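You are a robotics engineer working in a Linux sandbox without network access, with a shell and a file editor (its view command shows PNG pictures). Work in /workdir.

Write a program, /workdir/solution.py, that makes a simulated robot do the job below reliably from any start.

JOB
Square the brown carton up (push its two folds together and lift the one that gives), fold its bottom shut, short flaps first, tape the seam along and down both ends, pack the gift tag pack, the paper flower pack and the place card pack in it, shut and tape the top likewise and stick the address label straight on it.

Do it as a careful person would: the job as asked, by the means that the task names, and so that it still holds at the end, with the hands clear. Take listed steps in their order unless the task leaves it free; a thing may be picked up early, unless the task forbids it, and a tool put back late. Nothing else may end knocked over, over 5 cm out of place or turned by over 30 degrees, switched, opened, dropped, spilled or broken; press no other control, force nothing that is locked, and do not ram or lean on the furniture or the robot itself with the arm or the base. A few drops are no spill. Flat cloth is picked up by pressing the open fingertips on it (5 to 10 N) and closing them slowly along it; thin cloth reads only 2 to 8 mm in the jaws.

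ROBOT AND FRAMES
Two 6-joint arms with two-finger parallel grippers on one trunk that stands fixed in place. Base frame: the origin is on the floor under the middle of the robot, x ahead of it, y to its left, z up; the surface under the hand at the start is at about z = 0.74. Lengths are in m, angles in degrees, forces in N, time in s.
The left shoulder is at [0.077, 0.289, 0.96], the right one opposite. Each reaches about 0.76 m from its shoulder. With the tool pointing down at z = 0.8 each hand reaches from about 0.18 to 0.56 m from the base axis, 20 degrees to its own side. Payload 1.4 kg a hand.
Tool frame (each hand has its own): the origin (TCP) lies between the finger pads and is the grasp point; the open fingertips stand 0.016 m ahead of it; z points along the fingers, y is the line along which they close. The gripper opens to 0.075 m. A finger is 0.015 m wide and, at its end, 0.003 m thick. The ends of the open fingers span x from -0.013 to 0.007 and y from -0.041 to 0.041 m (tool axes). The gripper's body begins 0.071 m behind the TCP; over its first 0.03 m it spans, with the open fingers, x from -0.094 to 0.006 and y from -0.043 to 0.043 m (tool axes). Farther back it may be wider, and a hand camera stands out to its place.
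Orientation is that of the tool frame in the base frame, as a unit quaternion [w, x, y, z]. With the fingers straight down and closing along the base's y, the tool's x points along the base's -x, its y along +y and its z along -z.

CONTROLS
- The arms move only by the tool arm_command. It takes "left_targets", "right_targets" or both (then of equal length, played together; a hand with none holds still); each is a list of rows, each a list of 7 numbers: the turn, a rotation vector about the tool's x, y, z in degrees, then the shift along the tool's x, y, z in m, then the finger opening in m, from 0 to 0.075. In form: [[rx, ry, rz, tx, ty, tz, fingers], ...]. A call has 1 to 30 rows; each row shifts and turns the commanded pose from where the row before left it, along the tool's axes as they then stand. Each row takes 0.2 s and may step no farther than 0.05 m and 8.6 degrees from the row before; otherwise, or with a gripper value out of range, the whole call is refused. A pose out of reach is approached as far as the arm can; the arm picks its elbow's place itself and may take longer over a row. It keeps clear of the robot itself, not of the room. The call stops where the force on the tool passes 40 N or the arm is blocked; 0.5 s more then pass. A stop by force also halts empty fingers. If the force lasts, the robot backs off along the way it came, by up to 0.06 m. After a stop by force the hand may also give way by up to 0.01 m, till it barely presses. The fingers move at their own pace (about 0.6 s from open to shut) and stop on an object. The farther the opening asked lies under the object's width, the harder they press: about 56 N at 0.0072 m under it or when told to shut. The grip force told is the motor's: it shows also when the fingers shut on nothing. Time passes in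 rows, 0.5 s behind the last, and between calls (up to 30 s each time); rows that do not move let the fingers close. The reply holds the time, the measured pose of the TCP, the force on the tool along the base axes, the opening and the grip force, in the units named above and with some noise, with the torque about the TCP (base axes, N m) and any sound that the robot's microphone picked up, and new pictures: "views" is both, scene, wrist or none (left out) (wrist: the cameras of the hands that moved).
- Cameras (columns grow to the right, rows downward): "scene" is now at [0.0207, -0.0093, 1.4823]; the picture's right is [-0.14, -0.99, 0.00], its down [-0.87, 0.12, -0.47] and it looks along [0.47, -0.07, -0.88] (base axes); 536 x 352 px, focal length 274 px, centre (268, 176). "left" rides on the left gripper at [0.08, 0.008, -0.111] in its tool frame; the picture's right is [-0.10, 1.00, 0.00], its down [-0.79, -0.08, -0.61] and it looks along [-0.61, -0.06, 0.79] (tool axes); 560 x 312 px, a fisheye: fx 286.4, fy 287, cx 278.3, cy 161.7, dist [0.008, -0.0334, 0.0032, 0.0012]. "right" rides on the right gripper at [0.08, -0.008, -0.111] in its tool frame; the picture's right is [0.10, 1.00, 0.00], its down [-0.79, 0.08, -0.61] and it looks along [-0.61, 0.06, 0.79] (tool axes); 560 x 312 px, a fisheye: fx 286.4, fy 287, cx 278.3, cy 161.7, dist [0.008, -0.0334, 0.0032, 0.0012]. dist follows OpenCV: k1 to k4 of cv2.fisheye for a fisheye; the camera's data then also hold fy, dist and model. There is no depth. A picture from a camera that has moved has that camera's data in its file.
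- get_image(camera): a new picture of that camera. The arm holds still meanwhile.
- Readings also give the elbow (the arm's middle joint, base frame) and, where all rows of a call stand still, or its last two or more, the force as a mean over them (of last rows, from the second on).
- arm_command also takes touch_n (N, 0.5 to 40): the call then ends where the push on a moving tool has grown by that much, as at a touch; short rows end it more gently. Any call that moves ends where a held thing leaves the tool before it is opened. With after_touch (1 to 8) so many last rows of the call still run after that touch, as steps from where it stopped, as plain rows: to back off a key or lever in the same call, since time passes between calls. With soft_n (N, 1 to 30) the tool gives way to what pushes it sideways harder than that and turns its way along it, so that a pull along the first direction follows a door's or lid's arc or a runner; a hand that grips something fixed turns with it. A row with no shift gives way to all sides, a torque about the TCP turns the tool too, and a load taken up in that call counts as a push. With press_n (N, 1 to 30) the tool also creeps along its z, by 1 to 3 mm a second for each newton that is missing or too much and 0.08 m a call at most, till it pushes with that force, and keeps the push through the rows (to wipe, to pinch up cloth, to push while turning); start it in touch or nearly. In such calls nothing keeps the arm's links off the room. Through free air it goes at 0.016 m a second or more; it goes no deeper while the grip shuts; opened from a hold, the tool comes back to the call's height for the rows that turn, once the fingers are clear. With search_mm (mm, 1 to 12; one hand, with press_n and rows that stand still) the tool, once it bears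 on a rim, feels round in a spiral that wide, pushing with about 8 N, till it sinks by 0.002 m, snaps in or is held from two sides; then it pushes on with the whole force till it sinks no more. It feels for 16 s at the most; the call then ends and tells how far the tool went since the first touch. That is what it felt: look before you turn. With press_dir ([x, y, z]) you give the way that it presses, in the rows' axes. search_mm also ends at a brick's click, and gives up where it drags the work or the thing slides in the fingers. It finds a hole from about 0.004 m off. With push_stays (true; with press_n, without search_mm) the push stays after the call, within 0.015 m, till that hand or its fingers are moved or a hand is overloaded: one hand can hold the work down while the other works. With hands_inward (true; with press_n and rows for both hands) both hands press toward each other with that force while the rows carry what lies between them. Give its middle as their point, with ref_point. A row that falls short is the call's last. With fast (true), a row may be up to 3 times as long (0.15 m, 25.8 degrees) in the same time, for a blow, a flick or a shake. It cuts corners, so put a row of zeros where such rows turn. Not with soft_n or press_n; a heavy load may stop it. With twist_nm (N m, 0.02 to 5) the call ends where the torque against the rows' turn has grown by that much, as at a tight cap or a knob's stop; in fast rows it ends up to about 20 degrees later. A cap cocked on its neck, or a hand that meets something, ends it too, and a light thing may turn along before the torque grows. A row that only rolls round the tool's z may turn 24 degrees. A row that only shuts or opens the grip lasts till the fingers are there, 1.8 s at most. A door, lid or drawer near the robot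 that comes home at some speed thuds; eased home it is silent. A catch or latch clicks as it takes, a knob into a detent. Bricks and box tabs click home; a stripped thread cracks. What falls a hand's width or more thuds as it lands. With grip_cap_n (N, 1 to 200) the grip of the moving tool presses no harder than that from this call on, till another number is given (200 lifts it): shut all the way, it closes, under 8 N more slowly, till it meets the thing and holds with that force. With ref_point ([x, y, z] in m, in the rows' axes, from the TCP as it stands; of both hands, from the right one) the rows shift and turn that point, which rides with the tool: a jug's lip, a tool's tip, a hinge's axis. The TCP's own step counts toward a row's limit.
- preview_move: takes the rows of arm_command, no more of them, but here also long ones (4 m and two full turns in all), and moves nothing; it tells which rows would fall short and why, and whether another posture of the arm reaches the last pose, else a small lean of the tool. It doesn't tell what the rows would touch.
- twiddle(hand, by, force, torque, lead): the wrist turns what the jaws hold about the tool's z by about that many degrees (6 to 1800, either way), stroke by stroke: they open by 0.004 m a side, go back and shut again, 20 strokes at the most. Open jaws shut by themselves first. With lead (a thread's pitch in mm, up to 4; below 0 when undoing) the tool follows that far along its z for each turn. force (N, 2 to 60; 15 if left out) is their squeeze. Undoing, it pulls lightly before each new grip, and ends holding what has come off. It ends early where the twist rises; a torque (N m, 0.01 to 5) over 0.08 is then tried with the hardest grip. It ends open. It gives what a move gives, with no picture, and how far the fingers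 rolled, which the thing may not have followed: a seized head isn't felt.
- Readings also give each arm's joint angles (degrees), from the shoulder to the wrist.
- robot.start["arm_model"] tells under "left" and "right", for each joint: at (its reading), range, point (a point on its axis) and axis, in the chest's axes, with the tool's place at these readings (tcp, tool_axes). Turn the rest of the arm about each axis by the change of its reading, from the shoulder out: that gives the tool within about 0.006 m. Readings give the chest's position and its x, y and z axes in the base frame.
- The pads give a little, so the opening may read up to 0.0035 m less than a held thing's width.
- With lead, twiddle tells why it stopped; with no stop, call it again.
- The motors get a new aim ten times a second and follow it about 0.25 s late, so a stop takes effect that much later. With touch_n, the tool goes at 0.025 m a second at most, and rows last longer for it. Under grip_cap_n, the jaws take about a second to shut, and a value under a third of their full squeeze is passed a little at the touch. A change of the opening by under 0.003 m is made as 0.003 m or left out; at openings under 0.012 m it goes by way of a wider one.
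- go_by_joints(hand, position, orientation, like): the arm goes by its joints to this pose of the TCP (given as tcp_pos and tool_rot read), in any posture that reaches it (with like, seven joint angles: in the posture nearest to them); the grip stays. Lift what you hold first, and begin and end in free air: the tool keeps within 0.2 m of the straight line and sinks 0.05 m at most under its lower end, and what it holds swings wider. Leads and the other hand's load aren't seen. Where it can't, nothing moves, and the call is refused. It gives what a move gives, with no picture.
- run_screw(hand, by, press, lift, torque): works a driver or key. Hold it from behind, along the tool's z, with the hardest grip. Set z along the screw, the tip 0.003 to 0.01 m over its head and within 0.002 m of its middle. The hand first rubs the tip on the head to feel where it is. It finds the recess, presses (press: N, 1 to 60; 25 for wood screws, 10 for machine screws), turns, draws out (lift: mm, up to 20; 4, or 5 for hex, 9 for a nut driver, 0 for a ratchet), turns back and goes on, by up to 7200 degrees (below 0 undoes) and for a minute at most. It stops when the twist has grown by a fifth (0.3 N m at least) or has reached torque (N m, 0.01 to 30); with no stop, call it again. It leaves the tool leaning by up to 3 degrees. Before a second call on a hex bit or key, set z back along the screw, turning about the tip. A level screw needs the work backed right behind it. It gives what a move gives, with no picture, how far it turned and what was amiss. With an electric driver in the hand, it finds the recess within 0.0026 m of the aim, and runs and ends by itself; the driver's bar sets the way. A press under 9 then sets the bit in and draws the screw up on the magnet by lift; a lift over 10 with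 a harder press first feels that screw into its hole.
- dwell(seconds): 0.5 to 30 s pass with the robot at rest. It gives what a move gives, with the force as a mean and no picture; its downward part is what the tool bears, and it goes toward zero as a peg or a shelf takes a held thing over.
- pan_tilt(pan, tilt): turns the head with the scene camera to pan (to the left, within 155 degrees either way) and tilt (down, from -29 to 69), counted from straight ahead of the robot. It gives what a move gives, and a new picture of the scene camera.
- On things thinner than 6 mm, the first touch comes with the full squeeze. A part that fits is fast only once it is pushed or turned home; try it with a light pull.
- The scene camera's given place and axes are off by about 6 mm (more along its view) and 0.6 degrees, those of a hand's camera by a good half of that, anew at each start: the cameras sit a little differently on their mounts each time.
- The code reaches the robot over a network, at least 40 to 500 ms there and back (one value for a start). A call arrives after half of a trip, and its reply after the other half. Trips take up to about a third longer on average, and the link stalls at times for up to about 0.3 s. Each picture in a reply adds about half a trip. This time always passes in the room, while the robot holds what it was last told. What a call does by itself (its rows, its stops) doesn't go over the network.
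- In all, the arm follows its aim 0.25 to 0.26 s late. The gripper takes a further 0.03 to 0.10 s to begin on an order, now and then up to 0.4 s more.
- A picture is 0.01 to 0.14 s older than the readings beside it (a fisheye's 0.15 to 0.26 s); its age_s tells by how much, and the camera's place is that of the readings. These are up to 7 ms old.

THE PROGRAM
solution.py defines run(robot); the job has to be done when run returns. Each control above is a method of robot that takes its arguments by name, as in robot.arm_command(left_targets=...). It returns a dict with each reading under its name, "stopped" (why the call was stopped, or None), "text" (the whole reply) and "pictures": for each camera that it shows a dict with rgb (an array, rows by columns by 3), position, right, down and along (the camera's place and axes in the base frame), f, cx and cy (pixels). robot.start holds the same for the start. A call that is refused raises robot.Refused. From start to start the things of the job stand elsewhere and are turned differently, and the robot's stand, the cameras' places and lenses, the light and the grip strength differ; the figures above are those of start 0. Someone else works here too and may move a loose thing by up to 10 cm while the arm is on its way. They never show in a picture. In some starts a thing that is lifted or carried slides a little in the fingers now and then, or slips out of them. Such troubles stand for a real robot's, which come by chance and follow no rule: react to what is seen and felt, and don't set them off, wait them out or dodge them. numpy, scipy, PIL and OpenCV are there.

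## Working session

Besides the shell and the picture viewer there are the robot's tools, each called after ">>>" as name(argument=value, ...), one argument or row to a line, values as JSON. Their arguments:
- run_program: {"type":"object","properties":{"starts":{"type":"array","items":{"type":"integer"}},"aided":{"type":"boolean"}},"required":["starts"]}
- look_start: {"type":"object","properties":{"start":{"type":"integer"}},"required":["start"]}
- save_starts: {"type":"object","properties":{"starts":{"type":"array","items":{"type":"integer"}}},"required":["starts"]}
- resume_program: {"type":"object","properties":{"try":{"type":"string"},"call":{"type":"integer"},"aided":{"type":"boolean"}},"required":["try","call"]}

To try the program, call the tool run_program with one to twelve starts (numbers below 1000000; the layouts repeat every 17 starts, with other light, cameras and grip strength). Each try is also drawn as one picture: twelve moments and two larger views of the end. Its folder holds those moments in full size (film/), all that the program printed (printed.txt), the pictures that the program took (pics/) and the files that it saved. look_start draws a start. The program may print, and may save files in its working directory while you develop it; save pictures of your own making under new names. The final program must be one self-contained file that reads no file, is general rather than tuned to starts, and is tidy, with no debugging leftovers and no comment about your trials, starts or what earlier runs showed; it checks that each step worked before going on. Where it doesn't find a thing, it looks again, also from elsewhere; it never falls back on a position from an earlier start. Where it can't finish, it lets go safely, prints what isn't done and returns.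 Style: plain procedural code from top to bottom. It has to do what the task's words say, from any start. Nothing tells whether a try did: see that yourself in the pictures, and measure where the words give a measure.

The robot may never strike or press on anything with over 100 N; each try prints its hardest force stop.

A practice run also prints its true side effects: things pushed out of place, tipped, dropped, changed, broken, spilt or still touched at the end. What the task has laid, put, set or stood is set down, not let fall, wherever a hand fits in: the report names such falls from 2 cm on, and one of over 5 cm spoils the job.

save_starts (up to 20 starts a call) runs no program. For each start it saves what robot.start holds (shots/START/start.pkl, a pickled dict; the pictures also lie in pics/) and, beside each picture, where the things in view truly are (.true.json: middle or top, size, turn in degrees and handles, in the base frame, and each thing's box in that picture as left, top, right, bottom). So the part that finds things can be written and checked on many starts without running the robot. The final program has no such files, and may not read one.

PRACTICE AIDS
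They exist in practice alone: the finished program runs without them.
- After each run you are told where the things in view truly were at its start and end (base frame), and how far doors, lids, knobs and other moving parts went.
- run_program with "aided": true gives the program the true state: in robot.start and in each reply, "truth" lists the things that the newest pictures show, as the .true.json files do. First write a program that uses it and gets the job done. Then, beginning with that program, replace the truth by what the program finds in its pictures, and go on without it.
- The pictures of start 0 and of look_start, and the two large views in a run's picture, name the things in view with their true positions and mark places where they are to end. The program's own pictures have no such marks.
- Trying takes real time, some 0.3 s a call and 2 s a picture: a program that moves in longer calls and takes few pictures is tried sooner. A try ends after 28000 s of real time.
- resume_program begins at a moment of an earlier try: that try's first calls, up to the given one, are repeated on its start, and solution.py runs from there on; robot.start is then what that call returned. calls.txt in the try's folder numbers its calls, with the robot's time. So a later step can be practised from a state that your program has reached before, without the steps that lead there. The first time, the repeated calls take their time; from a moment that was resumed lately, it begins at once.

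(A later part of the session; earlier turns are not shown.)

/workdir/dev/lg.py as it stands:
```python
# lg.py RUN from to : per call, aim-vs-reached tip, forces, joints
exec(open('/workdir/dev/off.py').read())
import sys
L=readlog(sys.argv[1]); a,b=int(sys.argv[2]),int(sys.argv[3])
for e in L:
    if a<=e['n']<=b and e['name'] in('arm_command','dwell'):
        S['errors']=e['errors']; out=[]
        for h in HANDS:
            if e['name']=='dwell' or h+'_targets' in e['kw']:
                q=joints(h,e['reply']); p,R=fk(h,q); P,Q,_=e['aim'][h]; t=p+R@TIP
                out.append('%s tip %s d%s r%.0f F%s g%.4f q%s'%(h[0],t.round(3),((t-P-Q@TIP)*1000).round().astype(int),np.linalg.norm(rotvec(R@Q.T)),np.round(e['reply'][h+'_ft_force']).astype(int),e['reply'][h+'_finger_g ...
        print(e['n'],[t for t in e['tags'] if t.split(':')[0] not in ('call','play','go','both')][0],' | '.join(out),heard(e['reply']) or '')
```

>>> run_program(
  starts=[0,9,10,15],
  aided=true,
)

```text
start 0: the program ran to its end; ended at 674 s after 344 calls; force stops 0; side effects: none; picture: runs/076_start0/film.png
truly, at the start (base frame, m): brown carton middle [0.417, -0.15, 0.742], turned -90.0 degrees; gift tag pack middle [0.37, 0.026, 0.752], turned 28.0 degrees; brown carton inside top [0.377, -0.15, 0.818], turned -90.0 degrees; paper flower pack middle [0.328, 0.137, 0.757], turned -158.0 degrees; place card pack middle [0.443, 0.137, 0.755], turned -147.0 degrees; address label middle [0.544, 0.1, 0.815], turned -90.0 degrees; brown carton front bottom flap middle [0.333, -0.15, 0.742], turned to 0.0 degrees (shut 90.0, open 0.0); brown carton left bottom flap middle [0.337, -0.115, 0.748], turned to 0.0 degrees (shut 90.0, open 0.0); brown carton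 back bottom flap middle [0.333, -0.3, 0.751], turned to 0.0 degrees (shut 90.0, open 0.0); brown carton left wall middle [0.417, -0.115, 0.748], turned to 2.0 degrees (shut 90.0, open 0.0); brown carton back wall middle [0.417, -0.3, 0.751], turned to 178.0 degrees (shut 90.0, open 0.0); brown carton front top flap middle [0.501, -0.15, 0.742], turned to 0.0 degrees (shut 90.0, open 0.0); brown carton left top flap middle [0.497, -0.115, 0.748], turned to 0.0 degrees (shut 90.0, open 0.0); brown carton back top flap middle [0.501, -0.3, 0.751], turned to 0.0 degrees (shut 90.0, open 0.0); label feeder middle [0.577, 0.1, 0.777], turned -90.0 degrees; blue tape gun middle [0.457, -0.515, 0.769], turned 0.0 degrees
truly, at the end (base frame, m): brown carton middle [0.34, -0.212, 0.787], turned 89.0 degrees; address label middle [0.544, 0.1, 0.815], turned -90.0 degrees; brown carton right top flap middle [0.42, -0.137, 0.829], turned to 90.3 degrees (shut 90.0, open 0.0); brown carton right wall middle [0.419, -0.099, 0.787], turned to 87.4 degrees (shut 90.0, open 0.0); brown carton back top flap middle [0.456, -0.208, 0.833], turned to 90.3 degrees (shut 90.0, open 0.0); brown carton front top flap middle [0.378, -0.213, 0.833], turned to 90.3 degrees (shut 90.0, open 0.0); blue tape gun middle [0.46, -0.713, 0.789], turned 120.0 degrees; brown carton back wall middle [0.494, -0.209, 0.787], turned to 92.6 degrees (shut 90.0, open 0.0); brown carton left top flap middle [0.414, -0.284, 0.828], turned to 91.1 degrees (shut 90.0, open 0.0); label feeder middle [0.577, 0.1, 0.777], turned -90.0 degrees; carton leaflet middle [0.777, -0.2, 0.873], turned -90.0 degrees
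truly, parts that move: brown carton front bottom flap turns from 90 (shut) to 0 (open) degrees: 0 at the start, -26 to 90.3 on the way, 90.2 at the end; brown carton left bottom flap turns from 90 (shut) to 0 (open) degrees: 0 at the start, 0 to 152.1 on the way, 89.7 at the end; brown carton back bottom flap turns from 90 (shut) to 0 (open) degrees: 0 at the start, -27.2 to 90.3 on the way, 90 at the end; brown carton left wall turns from 90 (shut) to 0 (open) degrees: 2 at the start, 2 to 135 on the way, 87.4 at the end; brown carton back wall turns from 90 (shut) to 0 (open) degrees: 178 at the start, 45 to 178 on the way, 92.6 at the end; brown carton front top flap turns from 90 (shut) to 0 (open) degrees: 0 at the start, -19.8 to 90.3 on the way, 90.3 at the end; brown carton left top flap turns from 90 (shut) to 0 (open) degrees: 0 at the start, -45.2 to 152.6 on the way, 91.1 at the end; brown carton back top flap turns from 90 (shut) to 0 (open) degrees: 0 at the start, -28.3 to 90.3 on the way, 90.3 at the end
#75 t142 square err [ 2 -1] -0.3 sh 2.3 (2, 0.56) [ 0.419 -0.177 -1.319]
deep True
#106 t204 close_end err [ 2 -2] -1.3 sh -0.7 (2, 0.5) [ 0.429 -0.169 -0.291]
shut True
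0 -20 51 t|9 2 12 r|0 26 13 r|1 -42 13 r|-2 -103 13 r|0 -131 -8 |0 -119 -15 r|-4 -119 -61 r|0 -118 -6 |2 -230 56 s|top [72 70 71 70 72 74 71 73 73 72 73 69]
wall [  33   33   32   32 -100]
False
#155 t300 push_round err [-3 -3] 0.5 sh -2.6 (2, 0.53) [  0.429  -0.171 -96.514]
#173 t323 push_round err [-1  2] 0.1 sh -2.6 (2, 0.52) [ 0.433 -0.174  4.119]
1 -20 52 |8 1 11 |-3 27 13 r|1 -42 13 r|0 -103 13 rr|0 -131 -7 |-3 -119 -16 r|-4 -119 -61 r|2 -118 -6 |4 -232 57 s|#203 t382 half_is_taped err [-3  2] 0.1 sh -2.6 (2, 0.56) [ 0.442 -0.172  8.079]
top [76 70 71 71 74 77 78 76 78 77 75 78]
wall [29 28 28 28 30]
True
#256 [('gi', [45, 1, 19], -87.0, 0), ('pa', [-85, 348, 17], -158.0, 0), ('pl', [30, 346, 15], -147.0, 0)] []
#277 [('gi', [41, -1, 19], -89.0, 0), ('pa', [-29, 0, 24], 90.0, 0), ('pl', [30, 346, 15], -147.0, 0)] []
#298 [('gi', [41, -1, 19], -89.0, 0), ('pa', [-29, 0, 24], 90.0, 0), ('pl', [-17, 1, 56], -179.0, 0)] []
deep True
#312 t604 close_end err [-1  2] 0.7 sh -2.6 (2, 0.51) [ 0.416 -0.213  0.688]
shut True
0 -20 50 |11 0 11 |-1 24 13 r|-1 -44 13 rr|2 -104 13 r|-1 -132 -7 |-5 -119 -17 r|-6 -118 -60 rsr|-3 -119 -7 rsr|2 -234 57 s|EXC Trouble('stopped in row 9 (right hand): the held thing left the tool; the commanded pose is now the measured one') [('run', 1570), ('close_end', 1538), ('tape_half', 1264), ('swing_gun', 1228), ('go', 337)]

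start 9: the program ran to its end; ended at 895 s after 453 calls; force stops 0; side effects: none; picture: runs/076_start9/film.png
truly, at the start (base frame, m): brown carton middle [0.499, -0.193, 0.742], turned -118.0 degrees; gift tag pack middle [0.366, -0.004, 0.752], turned -171.0 degrees; brown carton inside top [0.464, -0.175, 0.818], turned -118.0 degrees; paper flower pack middle [0.404, 0.136, 0.757], turned -117.0 degrees; place card pack middle [0.512, 0.03, 0.755], turned -94.0 degrees; address label middle [0.621, 0.046, 0.815], turned -59.0 degrees; brown carton back bottom flap middle [0.355, -0.287, 0.751], turned to 0.0 degrees (shut 90.0, open 0.0); brown carton front bottom flap middle [0.425, -0.154, 0.742], turned to 0.0 degrees (shut 90.0, open 0.0); brown carton right bottom flap middle [0.342, -0.32, 0.744], turned to -0.0 degrees (shut 90.0, open 0.0); brown carton left bottom flap middle [0.445, -0.125, 0.748], turned to 0.0 degrees (shut 90.0, open 0.0); brown carton back wall middle [0.429, -0.326, 0.751], turned to 178.0 degrees (shut 90.0, open 0.0); brown carton left wall middle [0.515, -0.162, 0.748], turned to 2.0 degrees (shut 90.0, open 0.0); brown carton back top flap middle [0.503, -0.365, 0.751], turned to 0.0 degrees (shut 90.0, open 0.0); brown carton front top flap middle [0.573, -0.232, 0.742], turned to 0.0 degrees (shut 90.0, open 0.0); brown carton left top flap middle [0.586, -0.199, 0.748], turned to 0.0 degrees (shut 90.0, open 0.0)
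truly, at the end (base frame, m): brown carton middle [0.501, -0.165, 0.787], turned -87.0 degrees; brown carton inside top [0.424, -0.168, 0.748], turned -87.0 degrees; address label middle [0.391, -0.169, 0.835], turned -176.0 degrees; brown carton right wall middle [0.43, -0.283, 0.787], turned to 87.6 degrees (shut 90.0, open 0.0); brown carton right top flap middle [0.427, -0.245, 0.829], turned to 90.0 degrees (shut 90.0, open 0.0)
truly, parts that move: brown carton back bottom flap turns from 90 (shut) to 0 (open) degrees: 0 at the start, -31.4 to 90.3 on the way, 90 at the end; brown carton front bottom flap turns from 90 (shut) to 0 (open) degrees: 0 at the start, -22.7 to 90.3 on the way, 90 at the end; brown carton right bottom flap turns from 90 (shut) to 0 (open) degrees: -0 at the start, -0 to 150.2 on the way, 89.8 at the end; brown carton left bottom flap turns from 90 (shut) to 0 (open) degrees: 0 at the start, 0 to 152.5 on the way, 89.7 at the end; brown carton back wall turns from 90 (shut) to 0 (open) degrees: 178 at the start, 45 to 178 on the way, 92.4 at the end; brown carton left wall turns from 90 (shut) to 0 (open) degrees: 2 at the start, 2 to 135 on the way, 87.6 at the end; brown carton back top flap turns from 90 (shut) to 0 (open) degrees: 0 at the start, -33.4 to 90.3 on the way, 90.2 at the end; brown carton front top flap turns from 90 (shut) to 0 (open) degrees: 0 at the start, -19.2 to 90.3 on the way, 90.3 at the end
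#104 t200 run err [ 5 -4] -0.3 sh -0.8 (3, 0.47) [ 0.425 -0.175 -0.322]
deep True
#114 t223 close_end err [ 5 -7] 0.3 sh -0.8 (4, 0.41) [ 0.425 -0.182  0.271]
shut True
-1 -20 52 t|6 2 8 |0 26 13 rr|1 -44 13 r|-2 -104 13 r|2 -133 -7 |2 -122 -13 r|0 -122 -60 r|3 -121 -5 r|5 -235 58 s|top [69 70 70 72 73 72 74 72 74 75 74 88]
wall [36 34 35 35 35]
True
#163 t322 push_round err [-1 -1] -1.4 sh -2.4 (2, 0.52) [  0.429  -0.181 -99.365]
#172 t335 push_round err [-2  3] -1.0 sh -2.4 (2, 0.52) [ 0.455 -0.193 21.014]
2 -20 54 |7 -1 12 r|-5 24 13 r|0 -45 13 r|-1 -105 13 rr|2 -134 -7 |3 -121 -13 r|0 -121 -59 r|2 -120 -6 |6 -236 57 s|top [71 71 70 71 74 72 76 73 74 74 74 65]
wall [36 34 37 36 34]
True
#228 t441 tip_over err [2 1] -1.0 sh -2.4 (2, 0.55) [ 0.467 -0.194  2.988]
#249 t482 run err [5 1] -1.0 sh -2.4 (2, 0.56) [ 0.433 -0.222 -0.979]
#257 t494 run err [6 2] -0.9 sh -2.4 (2, 0.46) [ 0.433 -0.221 -0.935]
#270 [('gi', [38, -1, 19], 90.0, 0), ('pa', [-35, 357, 17], -117.0, 0), ('pl', [75, 252, 15], -94.0, 0)] []
#291 [('gi', [38, -1, 19], 89.0, 0), ('pa', [-28, -2, 24], 89.0, 0), ('pl', [75, 252, 15], -94.0, 0)] []
#312 [('gi', [38, -1, 19], 89.0, 0), ('pa', [-28, -2, 24], 89.0, 0), ('pl', [-22, -2, 56], 179.0, 0)] []
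#316 t622 run err [6 4] -1.0 sh -2.4 (4, 0.45) [ 0.434 -0.219 -0.972]
deep True
#326 t644 close_end err [6 3] -0.9 sh -2.4 (2, 0.49) [ 0.434 -0.22  -0.911]
shut True
1 -21 55 |7 -1 11 r|-2 22 13 r|-2 -46 13 rr|0 -107 13 r|3 -137 -7 |2 -122 -12 r|-1 -122 -58 rsr|3 -122 -5 rsr|6 -237 57 s|top [49 71 69 71 71 72 71 72 71 71 72 88]
wall [51 51 48 50 51]
True
1 -22 54 |5 -2 11 |-5 21 13 r|-1 -47 12 rr|0 -107 13 r|3 -137 -7 |3 -121 -13 r|1 -121 -58 rsr|3 -121 -4 rsr|9 -236 60 s|top [70 70 68 70 73 73 72 72 70 71 71 69]
wall [43 45 39 40 51]
True
#419 feeder err [4 2] 2.5 [0.75 0.51] [ 0.654  0.065 33.516]
#442 t875 run err [ 1 -4] -2.3 sh -2.4 (2, 0.51) [ 0.427 -0.173  0.69 ]
#442 end [-36.   5.   2.] -176.0 0 [0.835, 0.835] carton -87.0 []

start 10: the program ran to its end; ended at 847 s after 440 calls; force stops 0; side effects: none; picture: runs/076_start10/film.png
truly, at the start (base frame, m): brown carton middle [0.458, -0.274, 0.742], turned -79.0 degrees; gift tag pack middle [0.345, -0.056, 0.752], turned -29.0 degrees; brown carton inside top [0.419, -0.282, 0.818], turned -79.0 degrees; paper flower pack middle [0.305, 0.096, 0.757], turned 27.0 degrees; place card pack middle [0.433, 0.087, 0.755], turned -105.0 degrees; address label middle [0.572, 0.095, 0.815], turned -84.0 degrees; brown carton left bottom flap middle [0.373, -0.255, 0.748], turned to 0.0 degrees (shut 90.0, open 0.0); brown carton front bottom flap middle [0.375, -0.29, 0.742], turned to 0.0 degrees (shut 90.0, open 0.0); brown carton left wall middle [0.451, -0.24, 0.748], turned to 2.0 degrees (shut 90.0, open 0.0); brown carton back bottom flap middle [0.404, -0.437, 0.751], turned to 0.0 degrees (shut 90.0, open 0.0); brown carton back wall middle [0.486, -0.421, 0.751], turned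 to 178.0 degrees (shut 90.0, open 0.0); brown carton left top flap middle [0.529, -0.224, 0.748], turned to 0.0 degrees (shut 90.0, open 0.0); brown carton front top flap middle [0.54, -0.258, 0.742], turned to 0.0 degrees (shut 90.0, open 0.0); brown carton back top flap middle [0.569, -0.405, 0.751], turned to 0.0 degrees (shut 90.0, open 0.0)
truly, at the end (base frame, m): brown carton middle [0.501, -0.167, 0.787], turned -89.0 degrees; brown carton inside top [0.424, -0.168, 0.748], turned -89.0 degrees; address label middle [0.389, -0.172, 0.835], turned -178.0 degrees; brown carton right wall middle [0.425, -0.283, 0.787], turned to 87.8 degrees (shut 90.0, open 0.0); brown carton right top flap middle [0.424, -0.245, 0.829], turned to 90.0 degrees (shut 90.0, open 0.0)
truly, parts that move: brown carton left bottom flap turns from 90 (shut) to 0 (open) degrees: 0 at the start, 0 to 151.9 on the way, 89.7 at the end; brown carton front bottom flap turns from 90 (shut) to 0 (open) degrees: 0 at the start, -25.3 to 90.3 on the way, 90.2 at the end; brown carton left wall turns from 90 (shut) to 0 (open) degrees: 2 at the start, 2 to 135 on the way, 87.8 at the end; brown carton back bottom flap turns from 90 (shut) to 0 (open) degrees: 0 at the start, -26.5 to 90.3 on the way, 90 at the end; brown carton back wall turns from 90 (shut) to 0 (open) degrees: 178 at the start, 45 to 178 on the way, 92.2 at the end; brown carton left top flap turns from 90 (shut) to 0 (open) degrees: 0 at the start, -45.3 to 148.3 on the way, 90 at the end; brown carton front top flap turns from 90 (shut) to 0 (open) degrees: 0 at the start, -23.7 to 90.3 on the way, 90.3 at the end; brown carton back top flap turns from 90 (shut) to 0 (open) degrees: 0 at the start, -28 to 90.3 on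 the way, 90.2 at the end
#83 t150 square err [-3 -1] -2.0 sh 2.3 (4, 0.48) [ 0.444 -0.301  0.014]
#104 t190 run err [1 0] -0.8 sh 0.0 (2, 0.52) [ 0.434 -0.241 -0.809]
deep True
#114 t213 close_end err [0 1] -0.8 sh -0.1 (2, 0.48) [ 0.433 -0.242 -0.751]
shut True
2 -20 53 t|6 0 9 |-4 25 13 rr|1 -44 13 r|0 -103 13 r|1 -133 -8 |1 -119 -15 r|-2 -119 -59 r|1 -119 -8 r|4 -232 57 s|#154 t296 half_is_taped err [-2 -1] -1.3 sh -2.2 (2, 0.53) [ 0.438 -0.242  1.656]
top [49 74 74 79 78 78 74 80 74 78 75 67]
wall [14 18 17 12 16]
True
#163 t309 push_round err [-6  1] -0.4 sh -2.2 (4, 0.38) [  0.429  -0.239 -99.354]
#172 t322 push_round err [-4  8] -0.4 sh -2.3 (2, 0.55) [ 0.447 -0.238  5.644]
3 -21 54 |4 -1 8 |-4 25 13 r|0 -43 13 r|2 -103 13 rr|1 -133 -8 |-2 -119 -16 r|-4 -119 -62 r|-1 -119 -9 |3 -233 55 s|#202 t381 half_is_taped err [-7  4] -0.2 sh -2.3 (2, 0.51) [ 0.448 -0.235  7.843]
top [52 74 77 79 74 80 76 80 77 75 80 68]
wall [ -3 -15   0   2  10]
False
#213 t404 tip_over err [-2  1] -1.5 sh -2.3 (4, 0.38) [ 0.469 -0.244 -2.459]
has_moved False ('carton', 0.27, 0.27)
#234 t445 run err [-1  6] -0.1 sh -2.3 (2, 0.52) [ 0.44  -0.262 -0.088]
#242 t457 run err [1 6] 0.2 sh -2.3 (2, 0.52) [ 0.44  -0.262  0.209]
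#265 [('gi', [45, -4, 19], 90.0, 0), ('pa', [-134, 358, 17], 27.0, 0), ('pl', [-6, 349, 15], -105.0, 0)] []
#277 [('gi', [44, -5, 19], 90.0, 0), ('pa', [-25, -1, 24], -90.0, 0), ('pl', [-6, 349, 15], -105.0, 0)] []
#289 place  err [-5  0] 0.5 [0.77 0.88] [ 0.333 -0.019 77.524]
#301 [('gi', [44, -5, 19], 90.0, 0), ('pa', [-25, -1, 24], -90.0, 0), ('pl', [-19, 0, 56], -180.0, 0)] []
deep True
#315 t615 close_end err [0 7] -0.1 sh -2.3 (2, 0.49) [ 0.441 -0.261 -0.081]
shut True
#325 t640 close_end err [-1  9] 0.0 sh -2.2 (2, 0.49) [ 0.445 -0.262  0.038]
4 -21 54 |4 0 8 |-3 25 13 r|-1 -42 13 r|-1 -102 13 rr|2 -132 -8 |-2 -119 -17 r|-3 -119 -61 rsr|0 -118 -9 rsr|5 -232 57 s|top [49 41 45 80 79 69 76 76 76 73 78 67]
wall [35 52 47 48 50]
True
#364 t711 push_round err [2 4] -0.3 sh -2.3 (2, 0.48) [  0.419  -0.165 -99.319]
1 -18 52 |6 2 7 r|-1 25 13 r|-1 -42 13 rr|0 -102 13 r|1 -131 -8 |3 -119 -14 r|0 -119 -59 rsr|1 -119 -6 rsr|3 -231 57 s|#403 t782 half_is_taped err [-5 -2] 0.5 sh -2.2 (2, 0.48) [ 0.422 -0.174  1.488]
top [76 77 77 77 78 77 78 78 79 77 78 71]
wall [  50   43   35   39 -100]
False
#406 feeder err [-1  5] 0.4 [0.78 0.46] [0.604 0.104 6.358]
#429 t828 run err [-3 -3] -0.2 sh -2.2 (4, 0.42) [ 0.422 -0.172  0.752]
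#429 end [-33.  -0.   2.] -178.0 0 [0.835, 0.835] carton -89.0 []

start 15: the program ran to its end; ended at 185 s after 98 calls; force stops 0; side effects: none; picture: runs/076_start15/film.png
truly, at the start (base frame, m): brown carton middle [0.317, -0.05, 0.742], turned -90.0 degrees; gift tag pack middle [0.215, 0.121, 0.752], turned 43.0 degrees; brown carton inside top [0.277, -0.05, 0.818], turned -90.0 degrees; paper flower pack middle [0.201, 0.261, 0.757], turned -1.0 degrees; place card pack middle [0.339, 0.147, 0.755], turned 9.0 degrees; address label middle [0.444, 0.2, 0.815], turned -90.0 degrees; brown carton left wall middle [0.317, -0.015, 0.748], turned to 2.0 degrees (shut 90.0, open 0.0); brown carton left top flap middle [0.397, -0.015, 0.748], turned to 0.0 degrees (shut 90.0, open 0.0); brown carton front top flap middle [0.401, -0.05, 0.742], turned to 0.0 degrees (shut 90.0, open 0.0); brown carton left bottom flap middle [0.237, -0.015, 0.748], turned to 0.0 degrees (shut 90.0, open 0.0); brown carton front bottom flap middle [0.233, -0.05, 0.742], turned to 0.0 degrees (shut 90.0, open 0.0); brown carton back wall middle [0.317, -0.2, 0.751], turned to 178.0 degrees (shut 90.0, open 0.0); brown carton back top flap middle [0.401, -0.2, 0.751], turned to 0.0 degrees (shut 90.0, open 0.0); brown carton back bottom flap middle [0.233, -0.2, 0.751], turned to 0.0 degrees (shut 90.0, open 0.0); label feeder middle [0.477, 0.2, 0.777], turned -90.0 degrees; carton leaflet middle [0.677, -0.1, 0.873], turned -90.0 degrees
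truly, at the end (base frame, m): brown carton middle [0.4, -0.018, 0.742], turned -92.0 degrees; gift tag pack middle [0.215, 0.121, 0.752], turned 43.0 degrees; brown carton inside top [0.36, -0.017, 0.818], turned -92.0 degrees; paper flower pack middle [0.201, 0.261, 0.757], turned -1.0 degrees; place card pack middle [0.339, 0.148, 0.755], turned 8.0 degrees; address label middle [0.444, 0.2, 0.815], turned -90.0 degrees; blue tape gun middle [0.404, -0.538, 0.769], turned 37.0 degrees; brown carton right bottom flap middle [0.315, -0.201, 0.748], turned to -0.0 degrees (shut 90.0, open 0.0)
truly, parts that move: brown carton left wall turns from 90 (shut) to 0 (open) degrees: 2 at the start, 2 to 47.2 on the way, 4.4 at the end; brown carton left top flap turns from 90 (shut) to 0 (open) degrees: 0 at the start, 0 to 0.1 on the way, 0.1 at the end; brown carton front top flap turns from 90 (shut) to 0 (open) degrees: 0 at the start, 0 to 0.1 on the way, 0 at the end; brown carton left bottom flap turns from 90 (shut) to 0 (open) degrees: 0 at the start, 0 to 0.1 on the way, 0.1 at the end; brown carton front bottom flap turns from 90 (shut) to 0 (open) degrees: 0 at the start, 0 to 0.1 on the way, 0.1 at the end; brown carton back wall turns from 90 (shut) to 0 (open) degrees: 178 at the start, 132.8 to 178 on the way, 175.6 at the end; brown carton back top flap turns from 90 (shut) to 0 (open) degrees: 0 at the start, 0 to 0.2 on the way, 0.2 at the end; brown carton back bottom flap turns from 90 (shut) to 0 (open) degrees: 0 at the start, 0 to 0.2 on the way, 0.2 at the end
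#98 t185 square err [-66 -13] -89.6 sh -85.6 (4, 0.08) [  0.332  -0.107 -91.621]
EXC Trouble('the carton does not look as it should') [('run', 1553), ('square', 1051), ('watch', 1614), ('watch', 890)]
```

```bash
cd /workdir
mkdir -p bak && cp -r src bak/src076
python3 dev/lg.py 076_start15 48 84 | sed 's/ q\[[^]]*\]//g; s/ g0\.[0-9]*//g; s/tip //g' | cut -c1-150
```

```text
48 take_gun:1192 r [ 0.294 -0.436  0.786] d[ 3 -1 -2] r1 F[ 4 -1 -5] 
49 lay_gun:1200 r [ 0.364 -0.597  0.788] d[ 0 -1  0] r0 F[-5  4 -3] 
50 lay_gun:1201 r [ 0.362 -0.598  0.75 ] d[-2 -1  2] r0 F[ 1 -1  6] 
51 fingers:341 r [ 0.363 -0.597  0.749] d[-1  0  1] r0 F[0 0 0] 
52 lay_gun:1203 r [ 0.364 -0.597  0.836] d[ 1  0 -2] r0 F[-2  1 -2] 
53 travel:366 l [ 0.318 -0.003  0.798] d[ 167 -560 -183] r73 F[-2  2  1] | r [ 0.32  -0.243  0.799] d[-44 354 -39] r45 F[ 3  0 -1] 
55 line_up:943 l [ 0.317 -0.004  0.763] d[-2  0 -2] r0 F[0 0 1] | r [ 0.32  -0.242  0.766] d[0 1 1] r0 F[0 0 1] 
56 line_up:944 l [ 0.318 -0.002  0.749] d[-1  2  0] r0 F[-2  2 14] | r [ 0.319 -0.243  0.752] d[-1  1  3] r1 F[-1 -8 28] 
57 line_up:945 l [0.401 0.002 0.747] d[-9  6 -2] r2 F[-6  3 11] | r [ 0.373 -0.237  0.753] d[-38   6   4] r9 F[-10  -2  20] 
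58 line_up:946 l [ 0.41  -0.003  0.799] d[ 0  1 -1] r0 F[ 0 -1 -1] | r [ 0.409 -0.241  0.8  ] d[-1  2  0] r1 F[-1 -1 -1] 
59 travel:366 l [0.346 0.176 0.905] d[-63 180 105] r21 F[ 2 -1  1] | r [ 0.347 -0.426  0.904] d[ -63 -182  104] r21 F[ 3 -1  1] 
61 travel:366 l [0.402 0.082 0.787] d[  57  -95 -118] r22 F[ 0 -1  1] | r [ 0.391 -0.322  0.786] d[  45  101 -119] r22 F[2 0 0] 
63 ease_creases:995 l [0.404 0.082 0.756] d[1 0 1] r0 F[0 0 2] | r [ 0.39  -0.322  0.755] d[-1  1  0] r0 F[-1  0  2] 
64 ease_creases:996 l [0.404 0.083 0.738] d[1 1 2] r0 F[-5  2 12] | r [ 0.39  -0.321  0.744] d[-1  1  8] r1 F[-5 -7 24] 
65 ease_creases:999 l [0.402 0.077 0.74 ] d[0 1 1] r0 F[0 1 2] | r [ 0.391 -0.315  0.755] d[0 1 0] r0 F[ 0 -1  0] 
66 ease_creases:1001 l [0.403 0.072 0.74 ] d[0 0 2] r1 F[ 0  5 -1] | r [ 0.391 -0.296  0.754] d[0 3 0] r1 F[-2 -5  0] 
67 ease_creases:1004 l [0.403 0.072 0.74 ] d[ 1 -1  1] r1 F[2 3 1] | r [ 0.393 -0.251  0.858] d[0 4 2] r1 F[-2 -3  1] 
68 ease_creases:1007 l [0.403 0.072 0.74 ] d[ 1 -1  1] r1 F[ 2  4 -1] | r [ 0.393 -0.251  0.859] d[0 5 2] r1 F[-1 -3  1] 
69 ease_creases:1008 l [0.403 0.072 0.74 ] d[ 1 -1  1] r1 F[1 3 1] | r [ 0.393 -0.297  0.767] d[1 4 3] r1 F[-1 -3  1] 
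70 ease_creases:1009 l [0.403 0.085 0.787] d[0 1 0] r0 F[ 1 -1 -3] | r [ 0.391 -0.324  0.793] d[ 0  0 -1] r0 F[ 0  1 -2] 
71 travel:366 l [0.397 0.077 0.791] d[-6 -7  4] r2 F[1 1 0] | r [ 0.385 -0.319  0.79 ] d[-6  5 -3] r19 F[ 3  0 -1] 
73 square:1034 l [0.397 0.076 0.754] d[ 1 -1  1] r0 F[-2  2  2] | r [ 0.385 -0.319  0.756] d[0 1 3] r0 F[0 0 1] 
74 square:1035 l [0.396 0.053 0.752] d[  0 -17   9] r5 F[-3  6  5] | r [ 0.385 -0.281  0.745] d[-1 21  1] r6 F[-1 -6  2] 
75 square:1037 l [0.401 0.066 0.769] d[ 4 -4  9] r2 F[-4 12 21] | r [ 0.38  -0.222  0.918] d[ -9 -49  31] r15 F[ -1 -24   7] 
76 square:1042 l [0.396 0.015 0.759] d[ 1 -2  3] r1 F[2 0 1] | r [ 0.392 -0.169  0.87 ] d[  3  24 -18] r8 F[-4 -3  0] 
77 square:1044 l [0.401 0.226 0.94 ] d[0 1 0] r0 F[ 0  0 -1] 
78 square:1045 r [ 0.394 -0.09   0.83 ] d[ 2 10 -8] r3 F[ 3  4 -1] 
79 square:1046 l [0.401 0.226 0.941] d[0 1 1] r0 F[ 0  0 -1] | r [ 0.393 -0.09   0.83 ] d[ 2 10 -8] r3 F[ 1  1 -1] 
80 square:1047 r [ 0.388 -0.29   0.939] d[ 2  0 -1] r0 F[ 0  0 -1] 
81 travel:366 l [0.317 0.025 0.974] d[ -84 -200   34] r62 F[-2  1 -1] | r [ 0.32  -0.226  0.973] d[-66  64  33] r64 F[0 1 2] 
```

```bash
cd /workdir && python3 dev/v.py 076_start15 4 0.6 f4:12
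```

```text
/workdir/runs/076_start15 31 (1536, 480)
```

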